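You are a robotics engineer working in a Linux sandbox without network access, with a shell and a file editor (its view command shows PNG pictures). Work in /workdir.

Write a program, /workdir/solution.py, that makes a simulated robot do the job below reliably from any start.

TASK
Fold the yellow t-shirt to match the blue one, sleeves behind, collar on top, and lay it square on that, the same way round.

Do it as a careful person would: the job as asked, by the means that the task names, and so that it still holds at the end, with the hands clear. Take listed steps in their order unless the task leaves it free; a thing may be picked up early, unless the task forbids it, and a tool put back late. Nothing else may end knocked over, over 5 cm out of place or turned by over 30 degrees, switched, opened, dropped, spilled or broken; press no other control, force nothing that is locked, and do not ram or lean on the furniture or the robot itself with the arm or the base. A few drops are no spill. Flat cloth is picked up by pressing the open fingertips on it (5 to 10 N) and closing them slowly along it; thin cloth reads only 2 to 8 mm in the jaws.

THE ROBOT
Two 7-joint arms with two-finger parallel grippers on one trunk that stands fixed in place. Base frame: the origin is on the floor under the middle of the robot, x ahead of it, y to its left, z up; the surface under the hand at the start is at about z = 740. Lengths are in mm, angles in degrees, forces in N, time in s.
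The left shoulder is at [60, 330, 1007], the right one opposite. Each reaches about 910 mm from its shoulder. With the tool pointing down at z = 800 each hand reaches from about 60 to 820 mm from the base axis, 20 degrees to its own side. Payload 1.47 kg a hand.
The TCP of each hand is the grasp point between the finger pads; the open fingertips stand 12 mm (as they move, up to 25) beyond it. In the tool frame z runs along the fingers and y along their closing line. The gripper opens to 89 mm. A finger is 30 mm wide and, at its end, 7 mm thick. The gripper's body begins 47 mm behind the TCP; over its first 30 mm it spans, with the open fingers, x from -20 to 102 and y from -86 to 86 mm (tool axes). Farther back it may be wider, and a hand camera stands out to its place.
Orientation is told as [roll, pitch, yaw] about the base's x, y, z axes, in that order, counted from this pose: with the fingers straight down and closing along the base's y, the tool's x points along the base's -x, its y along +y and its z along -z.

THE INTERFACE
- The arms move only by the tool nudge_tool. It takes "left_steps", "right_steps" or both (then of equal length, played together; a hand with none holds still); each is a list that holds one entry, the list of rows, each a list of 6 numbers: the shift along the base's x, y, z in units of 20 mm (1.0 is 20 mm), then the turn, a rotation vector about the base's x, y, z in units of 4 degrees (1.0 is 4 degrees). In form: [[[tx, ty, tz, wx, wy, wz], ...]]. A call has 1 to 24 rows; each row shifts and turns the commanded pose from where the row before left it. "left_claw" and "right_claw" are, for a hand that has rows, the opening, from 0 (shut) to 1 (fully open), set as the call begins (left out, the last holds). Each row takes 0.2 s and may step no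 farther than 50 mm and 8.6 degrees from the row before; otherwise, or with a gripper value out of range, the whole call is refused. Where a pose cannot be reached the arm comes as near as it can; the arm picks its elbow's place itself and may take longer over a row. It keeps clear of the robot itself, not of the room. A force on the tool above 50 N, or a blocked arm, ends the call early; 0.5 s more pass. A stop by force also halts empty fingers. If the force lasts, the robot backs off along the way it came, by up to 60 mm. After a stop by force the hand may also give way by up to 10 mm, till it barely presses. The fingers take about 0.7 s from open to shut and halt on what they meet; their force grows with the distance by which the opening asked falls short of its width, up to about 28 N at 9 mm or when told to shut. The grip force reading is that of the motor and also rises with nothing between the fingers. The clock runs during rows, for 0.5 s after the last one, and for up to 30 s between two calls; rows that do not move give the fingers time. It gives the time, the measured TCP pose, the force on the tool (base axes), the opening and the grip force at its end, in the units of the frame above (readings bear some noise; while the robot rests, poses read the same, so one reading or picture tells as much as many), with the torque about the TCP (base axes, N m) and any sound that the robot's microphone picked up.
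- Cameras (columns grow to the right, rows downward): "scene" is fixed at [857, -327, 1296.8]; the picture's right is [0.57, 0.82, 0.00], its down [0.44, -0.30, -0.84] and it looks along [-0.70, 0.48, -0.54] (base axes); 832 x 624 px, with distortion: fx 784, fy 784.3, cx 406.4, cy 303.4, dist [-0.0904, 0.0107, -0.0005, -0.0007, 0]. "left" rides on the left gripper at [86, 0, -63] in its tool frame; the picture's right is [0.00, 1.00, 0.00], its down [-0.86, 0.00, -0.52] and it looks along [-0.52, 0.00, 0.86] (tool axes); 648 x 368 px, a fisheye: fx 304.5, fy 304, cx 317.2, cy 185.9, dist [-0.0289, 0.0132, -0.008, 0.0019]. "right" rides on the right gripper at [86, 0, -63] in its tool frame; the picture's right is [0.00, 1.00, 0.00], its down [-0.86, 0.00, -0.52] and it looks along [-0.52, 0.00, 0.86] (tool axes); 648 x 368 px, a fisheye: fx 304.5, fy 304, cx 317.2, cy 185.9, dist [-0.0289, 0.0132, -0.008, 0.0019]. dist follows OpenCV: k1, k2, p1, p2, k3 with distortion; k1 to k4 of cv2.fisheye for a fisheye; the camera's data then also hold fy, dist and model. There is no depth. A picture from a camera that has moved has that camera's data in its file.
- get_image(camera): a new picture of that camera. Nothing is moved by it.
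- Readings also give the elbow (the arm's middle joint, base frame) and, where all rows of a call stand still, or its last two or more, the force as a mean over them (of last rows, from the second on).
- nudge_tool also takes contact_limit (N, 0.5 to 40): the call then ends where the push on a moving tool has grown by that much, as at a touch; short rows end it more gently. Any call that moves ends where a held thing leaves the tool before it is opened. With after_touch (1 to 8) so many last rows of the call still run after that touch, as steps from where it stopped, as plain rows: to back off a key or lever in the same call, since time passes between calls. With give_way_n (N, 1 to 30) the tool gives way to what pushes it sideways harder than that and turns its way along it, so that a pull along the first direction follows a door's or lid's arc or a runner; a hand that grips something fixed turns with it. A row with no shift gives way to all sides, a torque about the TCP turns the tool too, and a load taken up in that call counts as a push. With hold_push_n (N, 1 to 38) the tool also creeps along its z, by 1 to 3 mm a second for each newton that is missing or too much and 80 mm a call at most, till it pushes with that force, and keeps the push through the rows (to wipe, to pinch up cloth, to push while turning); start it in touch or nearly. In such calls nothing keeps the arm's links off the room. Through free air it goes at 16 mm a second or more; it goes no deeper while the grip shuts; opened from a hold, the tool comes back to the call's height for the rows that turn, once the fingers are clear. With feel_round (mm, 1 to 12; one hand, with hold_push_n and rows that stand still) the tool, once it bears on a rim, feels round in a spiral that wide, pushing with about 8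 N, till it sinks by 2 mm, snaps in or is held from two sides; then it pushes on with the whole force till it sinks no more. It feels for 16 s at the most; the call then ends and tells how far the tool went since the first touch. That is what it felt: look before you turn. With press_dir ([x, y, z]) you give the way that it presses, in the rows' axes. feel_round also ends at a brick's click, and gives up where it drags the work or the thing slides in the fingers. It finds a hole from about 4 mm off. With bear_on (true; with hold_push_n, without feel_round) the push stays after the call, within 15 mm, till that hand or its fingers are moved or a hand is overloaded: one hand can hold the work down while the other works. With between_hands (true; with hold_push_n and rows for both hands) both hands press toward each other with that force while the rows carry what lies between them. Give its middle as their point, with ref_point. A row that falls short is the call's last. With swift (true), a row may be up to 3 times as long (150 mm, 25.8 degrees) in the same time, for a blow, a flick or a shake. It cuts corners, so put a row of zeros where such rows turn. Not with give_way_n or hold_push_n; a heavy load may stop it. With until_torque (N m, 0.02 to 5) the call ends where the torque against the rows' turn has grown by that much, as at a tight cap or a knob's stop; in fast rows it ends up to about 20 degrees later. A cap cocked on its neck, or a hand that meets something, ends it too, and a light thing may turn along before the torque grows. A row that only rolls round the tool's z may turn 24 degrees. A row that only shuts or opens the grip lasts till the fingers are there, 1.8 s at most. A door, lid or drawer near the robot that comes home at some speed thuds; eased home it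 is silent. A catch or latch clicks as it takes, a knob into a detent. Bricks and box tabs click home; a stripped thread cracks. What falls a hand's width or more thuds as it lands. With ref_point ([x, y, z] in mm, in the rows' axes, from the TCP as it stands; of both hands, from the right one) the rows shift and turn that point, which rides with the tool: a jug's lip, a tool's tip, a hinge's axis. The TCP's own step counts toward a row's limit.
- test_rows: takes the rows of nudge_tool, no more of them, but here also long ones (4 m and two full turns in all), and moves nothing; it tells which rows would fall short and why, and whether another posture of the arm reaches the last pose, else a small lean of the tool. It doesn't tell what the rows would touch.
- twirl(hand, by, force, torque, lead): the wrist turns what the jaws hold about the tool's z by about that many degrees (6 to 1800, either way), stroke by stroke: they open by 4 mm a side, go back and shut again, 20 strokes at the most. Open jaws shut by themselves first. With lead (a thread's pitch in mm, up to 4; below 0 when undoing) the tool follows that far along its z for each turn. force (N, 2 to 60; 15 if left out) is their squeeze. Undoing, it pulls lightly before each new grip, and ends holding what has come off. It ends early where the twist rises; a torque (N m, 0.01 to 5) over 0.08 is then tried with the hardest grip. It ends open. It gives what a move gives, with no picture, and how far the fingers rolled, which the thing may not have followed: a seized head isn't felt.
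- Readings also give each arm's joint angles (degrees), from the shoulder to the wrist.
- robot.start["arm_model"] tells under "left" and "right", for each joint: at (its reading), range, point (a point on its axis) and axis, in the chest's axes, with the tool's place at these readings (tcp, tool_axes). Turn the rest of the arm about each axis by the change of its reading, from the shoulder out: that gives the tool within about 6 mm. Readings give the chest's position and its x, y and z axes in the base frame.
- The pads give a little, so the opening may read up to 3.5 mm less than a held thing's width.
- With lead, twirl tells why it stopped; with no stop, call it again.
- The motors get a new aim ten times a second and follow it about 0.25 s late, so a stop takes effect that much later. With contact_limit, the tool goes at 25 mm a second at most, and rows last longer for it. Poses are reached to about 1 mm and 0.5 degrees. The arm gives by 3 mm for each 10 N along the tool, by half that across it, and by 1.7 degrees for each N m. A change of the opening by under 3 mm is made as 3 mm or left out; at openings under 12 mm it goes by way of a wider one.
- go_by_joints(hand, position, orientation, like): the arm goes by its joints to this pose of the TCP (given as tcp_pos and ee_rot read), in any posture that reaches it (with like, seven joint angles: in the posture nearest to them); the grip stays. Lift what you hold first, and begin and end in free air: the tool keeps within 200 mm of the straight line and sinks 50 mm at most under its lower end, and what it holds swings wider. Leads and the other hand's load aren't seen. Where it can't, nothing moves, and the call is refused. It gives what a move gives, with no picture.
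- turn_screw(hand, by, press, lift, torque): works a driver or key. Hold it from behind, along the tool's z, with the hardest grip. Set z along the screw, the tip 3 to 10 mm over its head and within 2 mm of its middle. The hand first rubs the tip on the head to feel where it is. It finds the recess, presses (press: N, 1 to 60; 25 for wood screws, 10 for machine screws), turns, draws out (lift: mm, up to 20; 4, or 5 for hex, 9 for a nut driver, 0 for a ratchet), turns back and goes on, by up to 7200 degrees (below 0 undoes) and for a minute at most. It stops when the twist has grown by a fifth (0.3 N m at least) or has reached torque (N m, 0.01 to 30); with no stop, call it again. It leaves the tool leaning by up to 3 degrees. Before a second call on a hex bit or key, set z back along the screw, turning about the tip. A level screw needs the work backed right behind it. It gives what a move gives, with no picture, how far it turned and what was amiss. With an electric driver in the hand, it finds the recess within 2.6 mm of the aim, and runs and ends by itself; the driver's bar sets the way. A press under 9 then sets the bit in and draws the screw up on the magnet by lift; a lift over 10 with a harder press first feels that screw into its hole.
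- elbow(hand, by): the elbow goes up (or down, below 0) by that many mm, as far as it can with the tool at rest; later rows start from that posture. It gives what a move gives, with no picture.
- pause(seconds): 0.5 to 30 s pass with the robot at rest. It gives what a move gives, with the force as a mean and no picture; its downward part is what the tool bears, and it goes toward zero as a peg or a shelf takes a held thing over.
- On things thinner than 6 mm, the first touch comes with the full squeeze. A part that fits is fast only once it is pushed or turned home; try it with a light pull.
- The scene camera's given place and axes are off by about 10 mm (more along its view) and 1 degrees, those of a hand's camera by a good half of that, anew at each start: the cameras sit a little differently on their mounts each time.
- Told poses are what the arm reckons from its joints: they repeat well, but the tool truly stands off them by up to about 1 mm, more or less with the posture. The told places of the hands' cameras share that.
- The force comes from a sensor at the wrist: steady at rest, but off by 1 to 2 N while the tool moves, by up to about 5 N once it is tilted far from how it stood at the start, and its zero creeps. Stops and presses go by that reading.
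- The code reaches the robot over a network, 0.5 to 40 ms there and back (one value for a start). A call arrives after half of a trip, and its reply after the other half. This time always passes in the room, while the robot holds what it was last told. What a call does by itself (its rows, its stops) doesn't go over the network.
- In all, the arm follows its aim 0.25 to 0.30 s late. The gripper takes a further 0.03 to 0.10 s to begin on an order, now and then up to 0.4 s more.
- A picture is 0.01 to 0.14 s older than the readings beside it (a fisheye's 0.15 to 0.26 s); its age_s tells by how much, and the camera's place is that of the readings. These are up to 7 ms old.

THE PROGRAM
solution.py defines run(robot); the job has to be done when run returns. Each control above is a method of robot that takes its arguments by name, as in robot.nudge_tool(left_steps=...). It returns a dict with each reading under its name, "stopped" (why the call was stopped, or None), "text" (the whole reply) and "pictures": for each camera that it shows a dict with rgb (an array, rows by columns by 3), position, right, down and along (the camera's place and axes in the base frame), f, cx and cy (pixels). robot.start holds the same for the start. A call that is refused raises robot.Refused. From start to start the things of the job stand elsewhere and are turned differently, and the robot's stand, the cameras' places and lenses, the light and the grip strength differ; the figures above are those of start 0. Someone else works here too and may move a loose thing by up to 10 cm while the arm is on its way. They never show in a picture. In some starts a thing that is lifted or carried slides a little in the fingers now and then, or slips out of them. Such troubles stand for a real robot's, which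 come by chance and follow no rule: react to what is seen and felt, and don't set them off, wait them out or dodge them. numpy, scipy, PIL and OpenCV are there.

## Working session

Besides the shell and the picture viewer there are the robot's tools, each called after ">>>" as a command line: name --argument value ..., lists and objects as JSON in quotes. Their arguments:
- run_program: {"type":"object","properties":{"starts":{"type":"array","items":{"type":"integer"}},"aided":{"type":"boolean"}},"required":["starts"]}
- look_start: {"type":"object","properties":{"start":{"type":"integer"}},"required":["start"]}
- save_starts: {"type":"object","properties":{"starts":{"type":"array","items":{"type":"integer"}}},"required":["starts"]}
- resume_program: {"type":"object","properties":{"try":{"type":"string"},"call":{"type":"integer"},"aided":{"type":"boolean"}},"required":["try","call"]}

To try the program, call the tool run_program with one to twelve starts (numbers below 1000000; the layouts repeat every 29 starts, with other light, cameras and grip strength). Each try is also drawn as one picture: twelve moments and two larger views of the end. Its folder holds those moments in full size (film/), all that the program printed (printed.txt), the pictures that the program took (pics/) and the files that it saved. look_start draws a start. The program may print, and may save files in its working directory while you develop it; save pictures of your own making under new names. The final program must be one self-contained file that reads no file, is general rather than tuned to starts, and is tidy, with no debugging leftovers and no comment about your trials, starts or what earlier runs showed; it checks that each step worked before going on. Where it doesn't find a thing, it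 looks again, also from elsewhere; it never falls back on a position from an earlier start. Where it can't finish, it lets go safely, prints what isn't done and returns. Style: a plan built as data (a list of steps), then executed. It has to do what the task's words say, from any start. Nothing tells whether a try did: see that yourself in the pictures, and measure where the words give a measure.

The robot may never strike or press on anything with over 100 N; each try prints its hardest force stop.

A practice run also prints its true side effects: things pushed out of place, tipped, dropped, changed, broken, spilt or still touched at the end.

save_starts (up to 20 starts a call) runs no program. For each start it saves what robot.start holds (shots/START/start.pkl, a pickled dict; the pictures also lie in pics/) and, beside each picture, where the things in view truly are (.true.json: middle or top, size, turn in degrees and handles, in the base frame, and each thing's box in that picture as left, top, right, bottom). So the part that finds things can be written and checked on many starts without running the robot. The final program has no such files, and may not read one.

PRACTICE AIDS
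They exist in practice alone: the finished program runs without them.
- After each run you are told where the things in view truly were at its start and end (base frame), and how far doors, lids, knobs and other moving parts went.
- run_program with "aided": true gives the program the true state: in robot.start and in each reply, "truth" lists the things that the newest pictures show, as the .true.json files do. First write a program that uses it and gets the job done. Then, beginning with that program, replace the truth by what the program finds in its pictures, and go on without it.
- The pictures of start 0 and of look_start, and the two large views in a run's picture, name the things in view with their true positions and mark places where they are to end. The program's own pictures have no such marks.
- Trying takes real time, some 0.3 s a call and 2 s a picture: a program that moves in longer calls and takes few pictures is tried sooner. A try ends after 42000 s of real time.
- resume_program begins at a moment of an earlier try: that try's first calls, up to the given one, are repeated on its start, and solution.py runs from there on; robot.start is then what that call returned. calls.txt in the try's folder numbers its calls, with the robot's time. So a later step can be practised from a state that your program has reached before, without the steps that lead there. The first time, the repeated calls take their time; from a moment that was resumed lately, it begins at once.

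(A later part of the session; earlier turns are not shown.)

View /workdir/view/s.jpg

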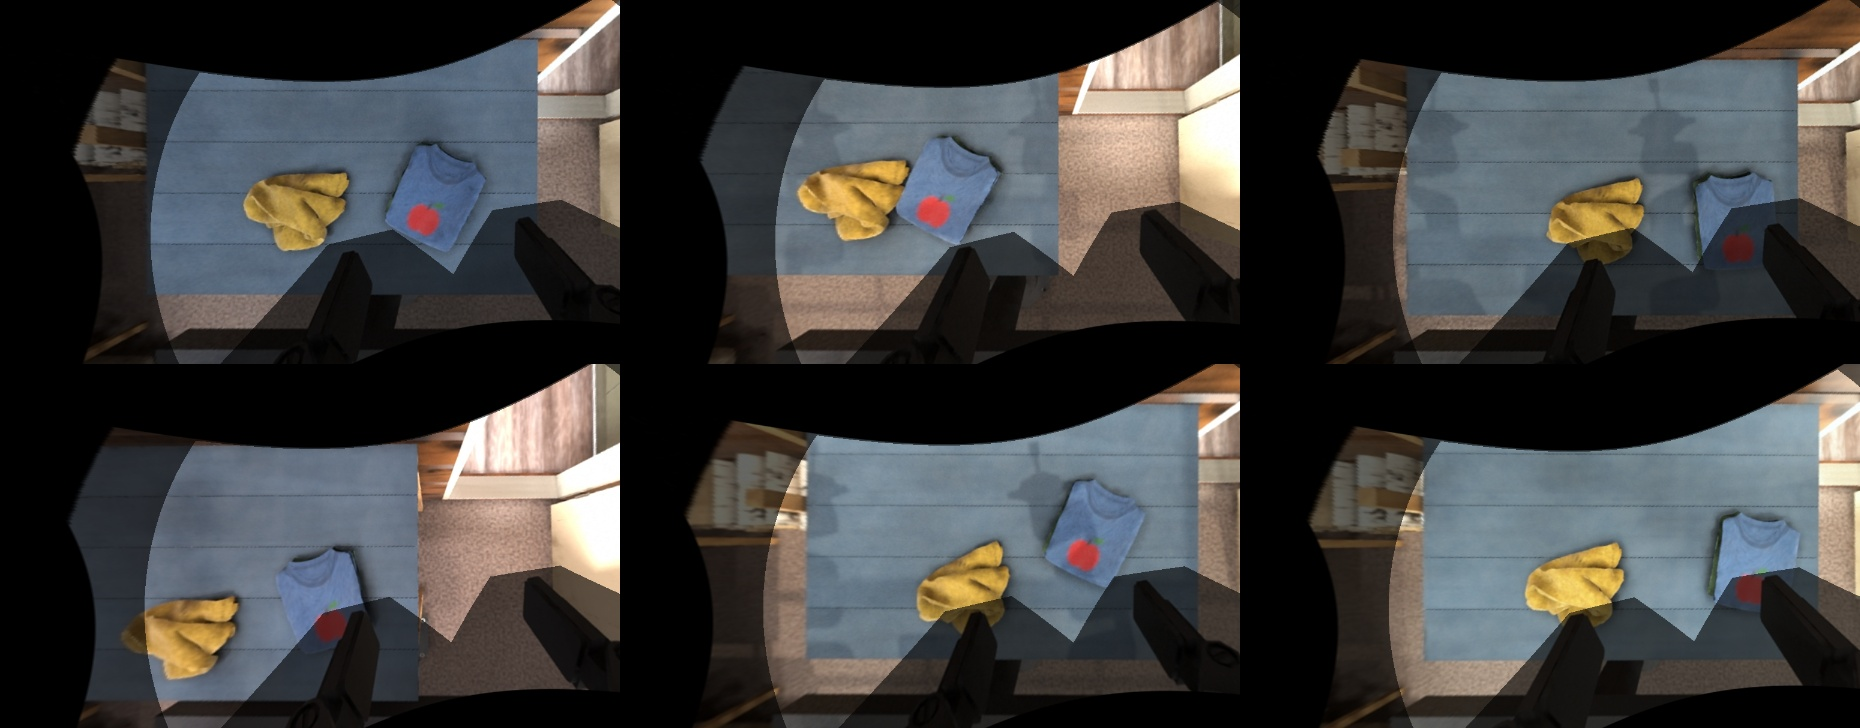

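```bash
cd /workdir && ls && ls parts tools exp runs && cat build.py && cat parts/0_head.py && cat parts/1_motion.py
```

```text
__pycache__
build.py
exp
lib0.py
lib1.py
lib2.py
main.py
parts
pics
runs
shots
solution.py
start0
tools
view
exp:
cal.py
cal2.py
stereo.py
t_vis.py

parts:
0_head.py
1_motion.py
2_vision.py

runs:
002_start1
004_start0
005_start0
005_start1
005_start10
005_start11
005_start2
005_start3
005_start4
005_start5
005_start6
005_start7
005_start8
005_start9
006_start0
006_start1
006_start11
006_start22
006_start26
006_start9
007_start0
007_start17
007_start18
007_start24
007_start4
007_start8
008_start9
009_start9
010_start9
011_start9
012_start9
013_start9
014_start9
015_start9
016_start9
017_start9
018_start9

tools:
cam.py
fake.py
montage.py
multi.py
osheet.py
sheet.py
top.py
import glob
src='\n\n'.join(open(f).read().rstrip('\n')+'\n' for f in sorted(glob.glob('/workdir/parts/[0-9]_*.py')))
open('/workdir/main.py','w').write(src)
"""Fold the yellow t-shirt like the blue one and lay it square on that one.

The shirt is spread face down with its collar toward the robot, its sides are
folded in, its hem is folded up, and the packet is lifted by the fold and turned
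over onto the pile. Lengths are in mm and angles in degrees, in the base frame.
"""
from collections import namedtuple

import cv2
import numpy as np
from scipy import ndimage
from scipy.optimize import least_squares
from scipy.spatial.transform import Rotation

HANDS = ("left", "right")
SIDE = {"left": 1, "right": -1}
TABLE = 740.0                     # height of the table top
PILE_TOP = TABLE + 40.0


class Mishap(Exception):
    """A step did not work out."""


def unit(angle):
    return np.array([np.cos(np.radians(angle)), np.sin(np.radians(angle))])


def bearing(vector):
    return np.degrees(np.arctan2(vector[1], vector[0]))


def wrap(angle, period=360):
    return (angle + period / 2) % period - period / 2


def norm(vectors):
    return np.linalg.norm(vectors, axis=-1)


class Frame(namedtuple("Frame", "origin angle")):
    """A place on the table, with an axis and a cross axis to the left of it."""

    def at(self, along, across=0.0):
        return (self.origin + np.multiply.outer(along, unit(self.angle))
                + np.multiply.outer(across, unit(self.angle + 90)))

    def local(self, points):
        return (points - self.origin) @ np.array([unit(self.angle), unit(self.angle + 90)]).T
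# ---------------------------------------------------------------- postures
# A pose is [x, y, z, heading, lean x, lean y]: the fingertips' place, the way
# that the hand's camera side faces, and the way and angle by which the fingers
# lean from straight down. An aim is a pose and how freely its heading, its
# pitch (lean along the heading) and its roll (lean across it) may give.

SHOULDER = {hand: np.array([60.0, 330.0 * SIDE[hand], 1007.0]) for hand in HANDS}
TIP, WRIST, WRIST_OFFSET = 24.5, 271.3, 76.0   # from the tips: TCP, wrist joint
UPPER_ARM, FOREARM = 297.7, 351.2
SHORTEST, LONGEST = 245.0, 628.0               # usable span, shoulder to wrist
LOOSE, PINCHING, FIRM = (45, 35, 35), (14, 25, 6), (4, 4, 4)
HAND_BALLS = np.array([(0, 0, -20, 22), (0, 42, -70, 24), (0, -42, -70, 24),
                       (0, 18, -120, 42), (0, -18, -120, 42), (0, 0, -170, 46),
                       (86, 0, -87, 28), (-68, 0, -130, 32), (0, 0, -225, 48),
                       (0, 0, -271, 54)], float)
RADII = np.r_[HAND_BALLS[:, 3], 58, 58, 58, 68, 65]
COLUMNS = np.array([(60, y, z) for y in (-330, 330) for z in (790, 890, 990)], float)


def aim(point, z, heading, lean=(0, 0), slack=LOOSE):
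    return np.r_[point[:2], z, heading, lean, slack].astype(float)


def raised(pose, height, slack=LOOSE):
    return aim(pose, pose[2] + height, pose[3], pose[4:6], slack)


def azimuth(hand, point):
    return bearing(point[:2] - SHOULDER[hand][:2])


def easiest(hand, point, heading):
    """Of the two headings with the same closing line, the one nearer to outward."""
    outward = azimuth(hand, point)
    return outward + wrap(heading - outward, 180)


def tool_axes(pose):
    c, s = unit(pose[3])
    lean = cv2.Rodrigues(np.radians([pose[5], -pose[4], 0.0]))[0]
    return lean @ np.array([[c, s, 0], [s, -c, 0], [0, 0, -1]])


def arm_shape(hand, pose):
    """The span from shoulder to wrist, and the centres of balls that cover the arm."""
    axes, shoulder = tool_axes(pose), SHOULDER[hand]
    reach = pose[:3] - WRIST * axes[:, 2] - shoulder
    aside = reach - (reach @ axes[:, 2]) * axes[:, 2]
    reach = reach - aside * min(1.0, WRIST_OFFSET / (norm(aside) + 1e-6))
    span = norm(reach)
    along = min((span ** 2 + UPPER_ARM ** 2 - FOREARM ** 2) / (2 * span), UPPER_ARM)
    up = np.array([0, 0, 1.0]) - reach * reach[2] / span ** 2
    elbow = reach * along / span + up / norm(up) * np.sqrt(max(UPPER_ARM ** 2 - along ** 2, 0))
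    links = [reach + (elbow - reach) * part for part in (0, 0.3, 0.65, 1)] + [elbow / 2]
    return span, np.vstack([pose[:3] + HAND_BALLS[:, :3] @ axes.T, shoulder + links])


def posture(aims, poses, longest=LONGEST, wall=1e4):
    """Poses at the aims' places, turned as little as reach and clearance need."""
    moving = list(aims)
    resting = {hand: arm_shape(hand, poses[hand])[1] for hand in HANDS if hand not in aims}
    before = np.concatenate([poses[hand][3:6] for hand in moving])

    def faults(turns):
        balls, terms = dict(resting), [(turns - before) / 150]
        for hand, turn in zip(moving, turns.reshape(-1, 3)):
            wish = aims[hand]
            span, centres = arm_shape(hand, np.r_[wish[:3], turn])
            balls[hand], body, radii = centres, centres[1:10], RADII[1:10]
            lean = turn[1:] - wish[4:6]
            off = [turn[0] - wish[3], lean @ unit(turn[0]), lean @ unit(turn[0] + 90)]
            limits = np.r_[span - longest, SHORTEST - span,
                           abs(turn[0] - azimuth(hand, wish)) - 135,
                           TABLE + 12 + radii - body[:, 2], body[:, 0] + radii + 25 - wall,
                           (radii[:, None] + 90 - norm(body[:, None] - COLUMNS)).max(1)]
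            terms += [off / wish[6:], np.maximum(limits, 0) / 1.5]
        gaps = norm(balls["left"][:, None] - balls["right"]) - RADII[:, None] - RADII
        return np.concatenate(terms + [np.maximum(18 - gaps, 0).ravel() / 2.5])

    wished = np.concatenate([aims[hand][3:6] for hand in moving])
    fit = least_squares(faults, (wished + before) / 2, xtol=1e-3, ftol=1e-3, max_nfev=40)
    found = {hand: np.r_[aims[hand][:3], turn] for hand, turn in zip(moving, fit.x.reshape(-1, 3))}
    return {**poses, **found}


def rows_between(start, end, count):
    poses = np.linspace(start, end, count + 1)
    axes = np.array([tool_axes(pose) for pose in poses])
    turns = Rotation.from_matrix(axes[1:] @ axes[:-1].transpose(0, 2, 1)).as_rotvec(degrees=True)
    return np.c_[np.diff(poses[:, :3] - TIP * axes[:, :, 2], axis=0) / 20, turns / 4]


# ------------------------------------------------------------------ moving

class Arms:
    """Both arms: planned moves, pinching and letting go."""

    def __init__(self, robot):
        self.robot = robot
        self.reading = robot.pause(seconds=0.5)
        self.holding = ()
        self.wall = 1e4

    def poses(self):
        found = {}
        for hand in HANDS:
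            turn = Rotation.from_euler("xyz", self.reading[hand + "_ee_rot"], degrees=True)
            camera, fingers = turn.apply([[-1, 0, 0], [0, 0, -1]])
            tips = self.reading[hand + "_tcp_pos"] + TIP * fingers
            lean = unit(bearing(fingers)) * np.degrees(np.arccos(np.clip(-fingers[2], -1, 1)))
            upright = Rotation.from_rotvec([-lean[1], lean[0], 0], degrees=True).apply(camera)
            outward = azimuth(hand, tips)
            found[hand] = np.r_[tips, outward + wrap(bearing(upright) - outward), lean]
        return found

    def send(self, rows, claw=None, **options):
        for hand in rows:
            options[hand + "_steps"] = [np.asarray(rows[hand], float).tolist()]
            if claw is not None:
                options[hand + "_claw"] = claw
        self.reading = self.robot.nudge_tool(**options)

    def stay(self, hands, count=1, **options):
        self.send({hand: np.zeros((count, 6)) for hand in hands}, **options)

    def check_grip(self):
        for hand in self.holding:
            if self.reading[hand + "_grip_width"] < 0.9:
                raise Mishap(f"the {hand} hand has no hold of the cloth")

    def plan(self, path, longest):
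        """Postures along a list of {hand: aim}, each with the index of the aim ahead."""
        poses = self.poses()
        last = {hand: np.r_[poses[hand], wish[6:]] for hand, wish in path[0].items()}
        planned = [(0, poses)]
        for index, aims in enumerate(path):
            aims = {hand: wish.copy() for hand, wish in aims.items()}
            for hand, wish in aims.items():
                wish[3] = azimuth(hand, wish) + wrap(wish[3] - azimuth(hand, wish))
            count = int(max(norm(aims[hand][:3] - last[hand][:3]) for hand in aims) // 130) + 1
            for part in np.arange(1, count + 1) / count:
                between = {hand: last[hand] + (aims[hand] - last[hand]) * part for hand in aims}
                poses = posture(between, poses, longest, self.wall)
                planned.append((index, poses))
            last = aims
        return planned

    def play(self, planned, hands, step, settle, options):
        """Run planned postures; if an arm falls short, give the index of the aim ahead."""
        turn = 24 if options.get("swift") else 8.2
        rows, ahead, places = [], [], []
        for (_, start), (index, end) in zip(planned, planned[1:]):
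            count = 1
            while True:
                leg = np.stack([rows_between(start[hand], end[hand], count) for hand in hands], 1)
                if norm(leg[..., :3]).max() * 20 <= step and norm(leg[..., 3:]).max() * 4 <= turn:
                    break
                count += 1
            rows += list(leg)
            ahead += [index] * count
            places += list(np.linspace([start[hand][:3] for hand in hands],
                                       [end[hand][:3] for hand in hands], count + 1)[1:])
        rows = np.array(rows + [0 * rows[0]] * settle)
        for first in range(0, len(rows), 24):
            self.send(dict(zip(hands, rows[first:first + 24].transpose(1, 0, 2))), **options)
            self.check_grip()
            if self.reading["stopped"]:
                if "contact_limit" in options:
                    return None
                raise Mishap(f"a move was stopped: {self.reading['stopped']}")
            if any("out of reach" in key for key in self.reading):
                misses = norm(places - np.array([self.poses()[hand][:3] for hand in hands])).max(1)
                first = min(first, len(ahead) - 1)
                return ahead[first + misses[first:first + 24].argmin()] if misses[-1] > 6 else None
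        return None

    def move(self, path, step=46, settle=0, **options):
        """Follow a list of {hand: aim}. Where an arm falls short, plan the rest more modestly."""
        hands = list(path[0])
        for attempt in range(4):
            ahead = self.play(self.plan(path, LONGEST - 8 * attempt), hands, step, settle, options)
            if ahead is None:
                return
            path = path[min(ahead + (attempt > 0), len(path) - 1):]
        if max(norm(self.poses()[hand][:3] - path[-1][hand][:3]) for hand in hands) > 25:
            raise Mishap("a place is out of reach")

    def rest(self):
        """Take each hand to its own side, with the arm untwisted."""
        poses = self.poses()
        if min(pose[2] for pose in poses.values()) < TABLE + 130:
            self.move([{hand: raised(pose, max(TABLE + 150 - pose[2], 0))
                        for hand, pose in poses.items()}])
        for hand in sorted(HANDS, key=lambda hand: poses[hand][0]):
            place = np.array([520.0, 560.0 * SIDE[hand], 1000.0])
            outward = azimuth(hand, place)
            self.reading = self.robot.go_by_joints(
                hand=hand, position=(place + [0, 0, TIP]).tolist(),
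                orientation=[0.0, 0.0, float(wrap(outward + 180))],
                like=[-SIDE[hand] * outward, 15, 0, 90, 0, 75, 0])

    def hover(self, aims, opening):
        """Bring the open hands over the aims; give the poses in which the tips touch there."""
        level = posture(aims, {**self.poses(), **{hand: aims[hand][:6] for hand in aims}},
                        LONGEST - 4, self.wall)
        touch = {}
        for hand in aims:
            pose = level[hand]
            pitch, roll = pose[4:] @ unit(pose[3]), pose[4:] @ unit(pose[3] + 90)
            corner = np.abs(np.sin(np.radians([pitch, roll]))) @ [14.7, 44.5 * opening + 7]
            touch[hand] = pose + np.r_[unit(pose[3]) * np.clip(pitch * 0.3, -5, 5), corner, 0, 0, 0]
        self.move([{hand: raised(pose, 120, PINCHING) for hand, pose in touch.items()}],
                  claw=opening, settle=1)
        return touch

    def pinch(self, touch, thickness):
        """Press the open fingertips on the cloth and close them along it."""
        self.move([{hand: raised(pose, thickness + gap, FIRM) for hand, pose in touch.items()}
                   for gap in (25, 0)])
        press = dict(hold_push_n=7, press_dir=[0, 0, -1])
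        for _ in range(4):
            self.stay(touch, 3, **press)
            if min(self.reading[hand + "_ft_force"][2] for hand in touch) > 2.5:
                break
        self.stay(touch, 2, claw=0, **press)
        self.holding = tuple(touch)
        self.check_grip()
        return self.poses()

    def release(self, opening=0.25, back=35):
        """Open a little and draw the fingers off the cloth lengthwise."""
        hands, self.holding = self.holding, ()
        self.stay(hands, claw=opening)
        clear = {hand: pose - np.r_[back * tool_axes(pose)[:, 2], 0, 0, 0]
                 for hand, pose in self.poses().items() if hand in hands}
        self.move([{hand: raised(pose, 0, FIRM) for hand, pose in clear.items()},
                   {hand: raised(pose, 110) for hand, pose in clear.items()}], step=35)
```

```bash
cd /workdir && cat parts/2_vision.py && cat tools/fake.py && cat solution.py
```

```text
# ------------------------------------------------------------------ seeing
# Pictures are resampled onto a level grid: rows run along x, columns along y.

CELL = 1.5
GRID = np.stack(np.meshgrid(np.arange(130, 1040, CELL), np.arange(-700, 850, CELL),
                            indexing="ij"), -1).astype(np.float32)
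Overhead = namedtuple("Overhead", "rgb seen red green")   # red, green: log R/G, log G/B


def to_place(cells):
    return GRID[0, 0] + np.asarray(cells, float) * CELL


def to_cell(places):
    return (np.asarray(places) - GRID[0, 0]) / CELL


def disc(radius):
    return cv2.getStructuringElement(cv2.MORPH_ELLIPSE, (2 * int(radius / CELL) + 1,) * 2)


def filled(polygon):
    cells = np.round(to_cell(polygon)[:, ::-1]).astype(np.int32)
    return cv2.fillPoly(np.zeros(GRID.shape[:2], np.uint8), [cells], 1) > 0


def largest_outline(mask):
    """The outline of the largest patch, as places 2 mm apart, or None."""
    mask = cv2.morphologyEx(mask.astype(np.uint8), cv2.MORPH_OPEN, disc(3))
    mask = cv2.morphologyEx(mask, cv2.MORPH_CLOSE, disc(4.5))
    contours = cv2.findContours(mask, cv2.RETR_EXTERNAL, cv2.CHAIN_APPROX_NONE)[0]
    contour = max(contours, key=cv2.contourArea, default=None)
    if contour is None or cv2.contourArea(contour) * CELL ** 2 < 8000:
        return None
    line = ndimage.gaussian_filter1d(to_place(contour[:, 0, ::-1]), 1.5, axis=0, mode="wrap")
    return resampled(line, 2.0)


def resampled(polygon, spacing):
    closed = np.vstack([polygon, polygon[:1]])
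    run = np.r_[0, np.cumsum(norm(np.diff(closed, axis=0)))]
    return np.c_[tuple(np.interp(np.arange(0, run[-1], spacing), run, part) for part in closed.T)]


def camera_axes(picture):
    return np.array([picture["right"], picture["down"], picture["along"]]).T


def overhead(picture, height):
    """What a hand's camera shows of the level at this height, without its own fingers."""
    offset = np.dstack([GRID, np.full(GRID.shape[:2], height)]) - picture["position"]
    x, y, z = np.moveaxis((offset @ camera_axes(picture)).astype(np.float32), -1, 0)
    radius = np.hypot(x, y) + 1e-6
    angle = np.arctan2(radius, z)
    scale = angle * np.polyval(np.r_[picture["dist"][::-1], 1], angle ** 2) / radius
    column = (picture["f"] * x * scale + picture["cx"]).astype(np.float32)
    row = (picture["fy"] * y * scale + picture["cy"]).astype(np.float32)
    rows, columns = picture["rgb"].shape[:2]
    middle = np.abs(column - columns / 2)
    fingers = (row > 0.62 * rows) & (np.abs(middle - picture["fingers"]) < 45 + (row - 0.62 * rows))
    seen = (angle < 1.0) & (row > 1) & (row < rows - 2) & (middle < columns / 2 - 2) & ~fingers
    rgb = cv2.remap(picture["rgb"], column, row, cv2.INTER_LINEAR).astype(np.float32)
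    logs = np.log(cv2.GaussianBlur(rgb, (0, 0), 0.8) + 4)
    return Overhead(rgb, seen, logs[..., 0] - logs[..., 1], logs[..., 1] - logs[..., 2])


def matching_places(first, second, half=12, search=24):
    """Pairs of cells that show the same patch in two (texture, seen) views."""
    (a, seen_a), (b, seen_b), edge = first, second, half + search
    both = (seen_a & seen_b).astype(np.uint8)
    both[:edge] = both[-edge:] = both[:, :edge] = both[:, -edge:] = 0
    features = cv2.goodFeaturesToTrack(a[..., 0].copy(), 90, 0.01, 10, mask=both, blockSize=11)
    for j, i in [] if features is None else features.reshape(-1, 2).astype(int):
        score = cv2.matchTemplate(b[i - edge:i + edge + 1, j - edge:j + edge + 1],
                                  a[i - half:i + half + 1, j - half:j + half + 1],
                                  cv2.TM_CCOEFF_NORMED)
        m, n = np.unravel_index(score.argmax(), score.shape)
        best = score[m, n]
        if best < 0.8 or not (0 < m < 2 * search and 0 < n < 2 * search):
            continue
        peak = [(low - high) / (2 * (low + high - 2 * best) - 1e-9)
                for low, _, high in (score[m - 1:m + 2, n], score[m, n - 1:n + 2])]
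        score[max(m - 3, 0):m + 4, max(n - 3, 0):n + 4] = -1
        if score.max() < best - 0.06:
            yield (i, j), (i + m - search + peak[0], j + n - search + peak[1])


def mount_errors(pictures, height=TABLE + 15):
    """How each camera truly sits: the shift and turn that make matching rays meet."""
    views = []
    for picture in pictures:
        view = overhead(picture, height)
        logs = np.log(cv2.GaussianBlur(view.rgb, (0, 0), 1) + 12)
        views.append((logs - cv2.GaussianBlur(logs, (0, 0), 10),
                      cv2.erode(view.seen.astype(np.uint8), disc(22)) > 0))
    matches = [((a, b), cells) for a in range(len(views)) for b in range(a)
               for cells in matching_places(views[a], views[b])]
    if len(matches) < 60:
        raise Mishap("the pictures have too little in common")
    shots, cells = (np.array(part) for part in zip(*matches))
    eyes = np.array([picture["position"] for picture in pictures])[shots]
    axes = np.array([camera_axes(picture) for picture in pictures])[shots]
    owner = np.array([HANDS.index(picture["hand"]) for picture in pictures])[shots]
    rays = np.dstack([to_place(cells), np.full(shots.shape, height)]) - eyes
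    rays = np.einsum("nsji,nsj->nsi", axes, rays)
    usual = np.array([4, 4, 4] + [np.radians(0.5)] * 3)

    def gaps(errors):
        errors = errors.reshape(2, 6) * usual
        turns = Rotation.from_rotvec(errors[:, 3:]).as_matrix()[owner]
        starts = eyes + np.einsum("nsij,nsj->nsi", axes, errors[owner, :3])
        ways = np.einsum("nsij,nsj->nsi", axes @ turns, rays)
        across = np.cross(ways[:, 0], ways[:, 1])
        return np.sum((starts[:, 1] - starts[:, 0]) * across, 1) / (norm(across) + 1e-9)

    errors = np.zeros(12)
    for scale in (6, 2, 1):
        errors = least_squares(lambda e: np.r_[gaps(e) / scale, e], errors, loss="cauchy").x
    return dict(zip(HANDS, errors.reshape(2, 6) * usual))


def corrected(picture, error):
    axes = camera_axes(picture)
    right, down, along = (axes @ Rotation.from_rotvec(error[3:]).as_matrix()).T
    return {**picture, "position": picture["position"] + axes @ error[:3],
            "right": right, "down": down, "along": along}


def agreed(masks, views, share):
    """Where more than this share of the views that see a cell have it in their mask."""
    votes = sum((mask & view.seen).astype(int) for mask, view in zip(masks, views))
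    return votes > share * sum(view.seen.astype(int) for view in views)


def is_yellow(view, tint):
    return (view.green - tint[1] > 0.48) & (view.red - tint[0] > 0.1)


def is_blue(view, tint):
    return view.green - tint[1] < -0.08


def is_print(view, tint):
    return (view.red - tint[0] > 0.7) & (view.green - tint[1] < 0.45)


def table_bounds(views, tints):
    """The near, far, right and left edges of the table."""
    top = agreed([(np.abs(view.red - tint[0]) < 0.12) & (np.abs(view.green - tint[1]) < 0.12)
                  for view, tint in zip(views, tints)], views, 0.5)
    outline = largest_outline(cv2.morphologyEx(top.astype(np.uint8), cv2.MORPH_OPEN, disc(15)))
    if outline is None:
        raise Mishap("the table is not to be seen")
    top = filled(cv2.convexHull(outline.astype(np.float32))[:, 0])
    rows, columns = (np.flatnonzero(count > 0.55 * count.max()) for count in (top.sum(1), top.sum(0)))
    (near, right), (far, left) = to_place([(rows[0], columns[0]), (rows[-1], columns[-1])])
    return near, far, right, left


def box_of(outline, toward):
    """The frame and size (length, width) of a boxy outline, its axis nearest to a bearing."""
    def spread(angle):
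        local = Frame(outline.mean(0), angle).local(outline)
        low, high = np.percentile(local, [6, 94], axis=0)
        return np.minimum(np.abs(np.c_[local - low, local - high]).min(1), 6).mean()

    frame = Frame(outline.mean(0), min(toward + np.arange(-40, 40.1, 0.5), key=spread))
    local = frame.local(outline)
    low, high = local.min(0), local.max(0)
    low[1], high[1] = np.percentile(local[:, 1], [8, 92])
    return Frame(frame.at(*(low + high) / 2), frame.angle), high - low


def rectangle(frame, size, margin=0.0):
    corners = np.array([(1, 1), (1, -1), (-1, -1), (-1, 1)]) * (np.asarray(size) / 2 + margin)
    return frame.at(*corners.T)


# ----------------------------------------------------------- reading the shirt
# Half of the spread shirt: (way from the collar end, half width).

HALF_SHIRT = np.array([(12, 0), (0, 46), (18, 56), (38, 88), (68, 120), (118, 148),
                       (163, 172), (188, 152), (215, 150), (430, 160), (430, 0)], float)
LENGTH, HEM = 430.0, 320.0
SHIRT = resampled(np.vstack([HALF_SHIRT, HALF_SHIRT[-2:0:-1] * [1, -1]]), 8.0)
IS_SLEEVE = (SHIRT[:, 0] > 60) & (SHIRT[:, 0] < 215)
IS_HEM = SHIRT[:, 0] > LENGTH - 1
Corner = namedtuple("Corner", "place outward angle")


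class Cloth:
    """The yellow shirt as seen from above."""

    def __init__(self, outline, print_mask):
        self.outline = outline
        self.mask = filled(outline)
        self.middle = to_place(ndimage.center_of_mass(self.mask))
        self.area = self.mask.sum() * CELL ** 2
        self.print = print_mask & self.mask
        self.face_up = self.print.sum() * CELL ** 2 > 300
        inside, outside = (cv2.distanceTransform(part.astype(np.uint8), cv2.DIST_L2, 5)
                           for part in (self.mask, ~self.mask))
        self.depths = (inside - outside) * CELL

    def depth(self, places):
        """How far places lie inside the outline."""
        return ndimage.map_coordinates(self.depths, to_cell(places).T, order=1, mode="nearest")

    def corners(self, arm=14):
        line = self.outline
        back, on = np.roll(line, arm, 0) - line, np.roll(line, -arm, 0) - line
        angles = np.degrees(np.arccos(np.clip(np.sum(back * on, 1) / norm(back) / norm(on), -1, 1)))
        angles[self.depth(line + (back + on) / 2) < 0] = 180
        sharpest = ndimage.minimum_filter1d(angles, 2 * arm + 1, mode="wrap") == angles
        return [Corner(line[i], bearing(-back[i] / norm(back[i]) - on[i] / norm(on[i])), angles[i])
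                for i in np.flatnonzero(sharpest & (angles < 150))]

    def fitted(self, frame, points, weights):
        """The frame nearby in which these points lie best on the outline, and their misses."""
        def misses(shift):
            return self.depth(Frame(frame.origin + shift[:2], frame.angle + shift[2]).at(*points.T))

        shift = least_squares(lambda shift: misses(shift) * weights, np.full(3, 0.5), loss="soft_l1",
                              f_scale=3, diff_step=0.05, max_nfev=30).x
        return Frame(frame.origin + shift[:2], frame.angle + shift[2]), misses(shift)

    def as_spread(self):
        """The frame (collar end, toward the hem) of the best fitting spread shirt, and its misses."""
        weights = np.where(IS_SLEEVE | IS_HEM, 0.3, 1.0)
        guesses = [Frame(self.middle - unit(angle) * 0.55 * LENGTH, angle) for angle in range(0, 360, 10)]
        guesses.sort(key=lambda frame: np.abs(self.depth(frame.at(*SHIRT.T)) * weights).mean())
        return min((self.fitted(frame, SHIRT, weights) for frame in guesses[:6]),
                   key=lambda fit: np.abs(fit[1] * weights).mean())

    def hem(self):
        """The two corners that look most like the hem's, and by how much its shape is missed."""
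        shape = SHIRT[SHIRT[:, 0] > LENGTH - 170] - [LENGTH, 0]
        best = None, np.inf
        for first in self.corners():
            for second in self.corners():
                span = norm(first.place - second.place)
                frame = Frame((first.place + second.place) / 2, bearing(first.place - second.place) - 90)
                if 0.82 < span / HEM < 1.1 and frame.local(self.middle)[0] < -60:
                    miss = np.abs(self.depth(frame.at(*(shape * [1, span / HEM]).T))).mean()
                    if miss < best[1]:
                        best = (first, second), miss
        return best

    def edge(self, frame, along, side):
        """How far the cloth extends to one side of a frame's axis at this way along it."""
        across = np.arange(0, 260.0)
        inside = np.flatnonzero(self.depth(frame.at(np.full(len(across), along), side * across)) > 0)
        if not len(inside):
            raise Mishap("the shirt is not where it was laid")
        return across[inside[-1]]
"""kinematic stand-in for the robot: checks row limits and python errors"""
import pickle, json, numpy as np, os, sys, copy
from scipy.spatial.transform import Rotation as Rot
class Fake:
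    class Refused(Exception): pass
    def __init__(s,n):
        s.start=pickle.load(open(f'/workdir/shots/{n}/start.pkl','rb')); s.start['truth']=json.load(open(f'/workdir/shots/{n}/pics/000_right.true.json'))['things']
        s.st=dict(s.start)
    def nudge_tool(s,**kw):
        s.st=dict(s.st); L=set()
        for h in('left','right'):
            if h+'_steps' in kw:
                rows=np.array(kw[h+'_steps'][0],float); L.add(len(rows)); k=3 if kw.get('swift') else 1
                assert 1<=len(rows)<=24 and np.linalg.norm(rows[:,:3],axis=1).max()*20<=50*k and np.linalg.norm(rows[:,3:],axis=1).max()*4<=8.6*k
                p=np.array(s.st[h+'_tcp_pos']); R=Rot.from_euler('xyz',s.st[h+'_ee_rot'],degrees=True)
                for r in rows: p=p+r[:3]*20; R=Rot.from_rotvec(r[3:]*4,degrees=True)*R
                s.st[h+'_tcp_pos']=p.tolist(); s.st[h+'_ee_rot']=R.as_euler('xyz',degrees=True).tolist()
                if h+'_claw' in kw: s.st[h+'_grip_width']=max(3,89*kw[h+'_claw'])
        assert len(L)==1; s.st['clock']+=0.2*L.pop()+0.6
        return s.st
    def go_by_joints(s,hand,position,orientation,like=None):
        s.st=dict(s.st); s.st[hand+'_tcp_pos']=list(position); s.st[hand+'_ee_rot']=list(orientation); s.st[hand+'_joint angles']=list(like); s.st['clock']+=3; return s.st
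    def test_rows(s,**kw): return {'text':'every row is in reach','every row is in reach':''}
    def pause(s,seconds): s.st['clock']+=seconds; return s.st
    def get_image(s,camera): return {'pictures':s.start['pictures'],'truth':s.start['truth']}
if __name__=='__main__':
    sys.path.insert(0,'/workdir'); import solution
    for n in sys.argv[1:]:
        d=f'/tmp/fake/x_start{n}'; os.makedirs(d+'/pics',exist_ok=True); os.chdir(d); open('pics/a','w'); open('log.txt','w')
        solution.run(Fake(int(n))); print(n,open('log.txt').read().count('\n'))
import sys,os; sys.path.insert(0,'/workdir')
from lib2 import *
def rolled(T,r):
    for q in T.values(): q[4]+=r
    return T
def run(robot):
    b=B2(robot); both=b.both; v=variant()
    c=np.array([457.,-252]); d=u(-8)
    g=lambda s,z,r=0,half=64:rolled(pair(c+d*s,z,-8,half),r)
    f=lambda x,z,r=0,half=62:rolled(pair((x,151+(x-290)*.03),z,1.5,half),r)
    def look():
        b.top((457,-252),1020)
        b.go({'left':pose((400,-50),900,-70,70)},tail=1); b.pic('left')
    x=522
    b.pinch(f(x,740),opening=.38,top=22); b.pic('left'); b.pic('right')
    both([f(x+15,810),f(x+60,900),f(x+110,975),f(x+110,1030)],step=35,tag='lift',tail=1); b.pic('scene')
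    both([g(-135,1030),g(-135,990)],tag='carry',tail=1)
    both([g(-80,965),g(-10,915),g(55,850,10),g(100,800,25)],step=25,tag='lay',tail=1); b.pic('left')
    b.still(H,1,claw=.3,tag='open'); b.pic('left')
    both([g(135,803,25),g(140,880)],step=22,tag='wipe'); look()
```

```bash
cd /workdir && cat lib2.py && ls runs/018_start9 runs/018_start9/pics runs/009_start9 runs/006_start9/pics runs/008_start9/pics runs/009_start9/pics && cat exp/t_vis.py && cat tools/sheet.py tools/top.py tools/multi.py
```

```text
from lib1 import *
class B2(Bot):
    def __init__(s,robot):
        if 'left_tcp_pos' not in robot.start: robot.start.update(robot.pause(seconds=0.5))
        super().__init__(robot)
    def homeq(s,h):
        y=560 if h=='left' else -560; return pose((520,y),1000,az(h,(520,y)))
    def home(s,hands=H):
        for h in hands:
            q=s.homeq(h); a=q[3]
            e=Rot.from_matrix(rot(q)@np.diag([-1.,1,-1])).as_euler('xyz',degrees=True)
            s.n+=1; s.last=s.r.go_by_joints(hand=h,position=tcp(q).tolist(),orientation=e.tolist(),like=[-a if h=='left' else a,15,0,90,0,75,0]); s.phi[h]=a; s.log('home'); s.say('   ',s.last[h+'_joint angles'])
    def pinch(s,T,opening=0.35,force=7,top=16,shift=None):
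        s.path({h:[s.up(q,130),s.up(q,top+25),s.up(q,top)] for h,q in T.items()},claw={h:opening for h in T},tag='over')
        for i in range(3):
            s.still(T,3,hold_push_n=force,press_dir=[0,0,-1],tag='press')
            if min(s.last[h+'_ft_force'][2] for h in T)>2.5: break
        rows={h:[[0]*6]*2 if shift is None else [[shift[0]/40,shift[1]/40,0,0,0,0]]*2+[[0]*6] for h in T}
        s.call('shut',**{h+'_steps':[rows[h]] for h in T},**{h+'_claw':0 for h in T},hold_push_n=force,press_dir=[0,0,-1])
    def top(s,c=(500,150),z=1100):
        s.go({'left':pose((c[0],c[1]+170),z,-90,42),'right':pose((c[0],c[1]-170),z,90,42)},claw={'left':1,'right':1},tag='survey',tail=1)
        return s.pic('left'),s.pic('right')
    def both(s,W,**k): return s.path({h:[w[h] for w in W] for h in W[0]},**k)
def pair(c,z,psi,half,lean=35):
    n=u(psi+90); c=np.array(c,float); z=z+14.7*np.sin(np.radians(lean))
    return {'left':pose(c+n*half,z,psi-90,lean),'right':pose(c-n*half,z,psi+90,lean)}
def variant():
    n=int(open('/tmp/variant').read()); open('/tmp/variant','w').write(str(n+1)); return n
runs/006_start9/pics:
000_left.json
000_left.png
000_right.json
000_right.png
000_scene.json
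000_scene.png
002_left.json
002_left.png
003_right.json
003_right.png
011_scene.json
011_scene.png
013_scene.json
013_scene.png
014_left.json
014_left.png
020_left.json
020_left.png
021_right.json
021_right.png
031_scene.json
031_scene.png
033_scene.json
033_scene.png
034_left.json
034_left.png
040_left.json
040_left.png
041_right.json
041_right.png
049_scene.json
049_scene.png
051_scene.json
051_scene.png
052_left.json
052_left.png
058_left.json
058_left.png
059_right.json
059_right.png

runs/008_start9/pics:
069_left.json
069_left.png
070_right.json
070_right.png
077_right.json
077_right.png
079_right.json
079_right.png
082_right.json
082_right.png
084_right.json
084_right.png
086_right.json
086_right.png
089_left.json
089_left.png
090_right.json
090_right.png
099_scene.json
099_scene.png
105_left.json
105_left.png
106_right.json
106_right.png

runs/009_start9:
calls.txt
film
film.png
log.txt
pics
printed.txt
solution.py

runs/009_start9/pics:
089_left.json
089_left.png
090_right.json
090_right.png
097_right.json
097_right.png
099_right.json
099_right.png
101_right.json
101_right.png
105_right.json
105_right.png
107_left.json
107_left.png
108_right.json
108_right.png
119_left.json
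119_left.png
123_left.json
123_left.png
125_left.json
125_left.png
127_left.json
127_left.png
129_left.json
129_left.png
131_left.json
131_left.png
134_right.json
134_right.png

runs/018_start9:
calls.txt
film
film.png
log.txt
pics
printed.txt
solution.py

runs/018_start9/pics:
107_left.json
107_left.png
108_right.json
108_right.png
110_scene.json
110_scene.png
113_left.json
113_left.png
116_left.json
116_left.png
119_left.json
119_left.png
120_right.json
120_right.png
122_left.json
122_left.png
import sys,glob,json,time; sys.path[:0]=['/workdir','/workdir/tools']
from main import *; import cam; from montage import montage
def load(f):
    p=cam.load(f); p['hand']='left' if 'left' in f else 'right'; p['fingers']=125; p['position']=np.array(p['position']); p['dist']=np.array(p['dist']); return p
if __name__=='__main__':
  ims=[]
  for st in (0,4,8,17,18,24):
    P=[load(f) for f in sorted(glob.glob(f'runs/007_start{st}/pics/*.png')) if 'scene' not in f and '000' not in f][:10]
    t=time.time(); E=mount_errors(P); print(st,{h:np.round(e*[1,1,1,57,57,57],1).tolist() for h,e in E.items()},round(time.time()-t,1))
    P=[corrected(p,E[p['hand']]) for p in P]; V=[overhead(p,TABLE) for p in P]
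    core=filled(np.array([(400,-250),(700,-250),(700,350),(400,350)]))
    T={h:np.median(np.vstack([np.c_[v.red[v.seen&core],v.green[v.seen&core]] for v,p in zip(V,P) if p['hand']==h]),0) for h in HANDS}
    print('  tint',T,np.round(table_bounds(V,[T[p['hand']] for p in P])))
    b=[t for f in glob.glob(f'shots/{st}/pics/*.true.json') for t in json.load(open(f))['things'] if 'blue' in t['name']][0]
    for p in P:
        v=overhead(p,TABLE+34); t=T[p['hand']]
        if not v.seen[filled(rectangle(Frame(np.array(b['centre'][:2]),b['yaw']+90),(229,189),10))].all(): continue
        o=largest_outline((is_blue(v,t)|is_print(v,t))&v.seen); f,s=box_of(o,0)
        print('  pile',p['hand'],np.round(p['position']-[*b['centre'][:2],0]),np.round(Frame(np.array(b['centre'][:2]),b['yaw']+90).local(f.origin)),round(f.angle-b['yaw']-90,1),np.round(s))
    v=V[1]; ims.append(cv2.resize((v.rgb*(0.4+0.6*v.seen[...,None])).astype('u1')[::-1,::-1,::-1],None,fx=.6,fy=.6))
  montage(ims,'view/s.jpg',3,1,['']*6)
import sys,glob; sys.path.insert(0,'/workdir/tools')
from montage import montage; from cam import *
import os
def sheet(d,out,cols=4,scale=0.7,skip0=True,only=None):
    ims=[];L=[]
    for f in sorted(glob.glob(d+'/pics/*.png')):
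        b=os.path.basename(f)
        if skip0 and b.startswith('000'): continue
        if only and not any(o in b for o in only): continue
        im=cv2.imread(f)
        if 'scene' in b: im=cv2.resize(im,(490,368),interpolation=cv2.INTER_AREA)
        else: im=im[::-1,::-1] if False else im
        ims.append(im); L.append(b)
    montage(ims,out,cols,scale,L)
if __name__=='__main__': sheet(sys.argv[1],sys.argv[2],*( [int(sys.argv[3]),float(sys.argv[4])] if len(sys.argv)>3 else []))
import sys,re; sys.path.insert(0,'/workdir/tools')
from montage import montage; from cam import *
# usage: top.py OUT z xc yc half files...
out=sys.argv[1]; z,xc,yc,hf=map(float,sys.argv[2:6]); ims=[]
for f in sys.argv[6:]:
    xr=(int(xc-hf),int(xc+hf)); yr=(int(yc-hf),int(yc+hf)); res=hf/220
    ims.append(grid(ortho(load(f),z,xr,yr,res)[...,::-1].copy(),xr,yr,res,50))
montage(ims,out,3,1,[f.split('/')[-1] for f in sys.argv[6:]])
import sys,glob,os; sys.path.insert(0,'/workdir/tools')
from montage import montage; from cam import *
# multi.py OUT cols scale dirs...
out=sys.argv[1]; cols=int(sys.argv[2]); sc=float(sys.argv[3]); ims=[];L=[]
for d in sys.argv[4:]:
    fs=[f for f in sorted(glob.glob(d+'/pics/*.png')) if not os.path.basename(f).startswith('000')]
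    for f in fs:
        im=cv2.imread(f)
        if 'scene' in f: im=cv2.resize(im,(490,368),interpolation=cv2.INTER_AREA)
        ims.append(im); L.append(d.split('/')[-1]+' '+os.path.basename(f)[:-4])
    while len(ims)%cols: ims.append(np.zeros((368,648,3),'u1')); L.append('')
montage(ims,out,cols,sc,L)
```

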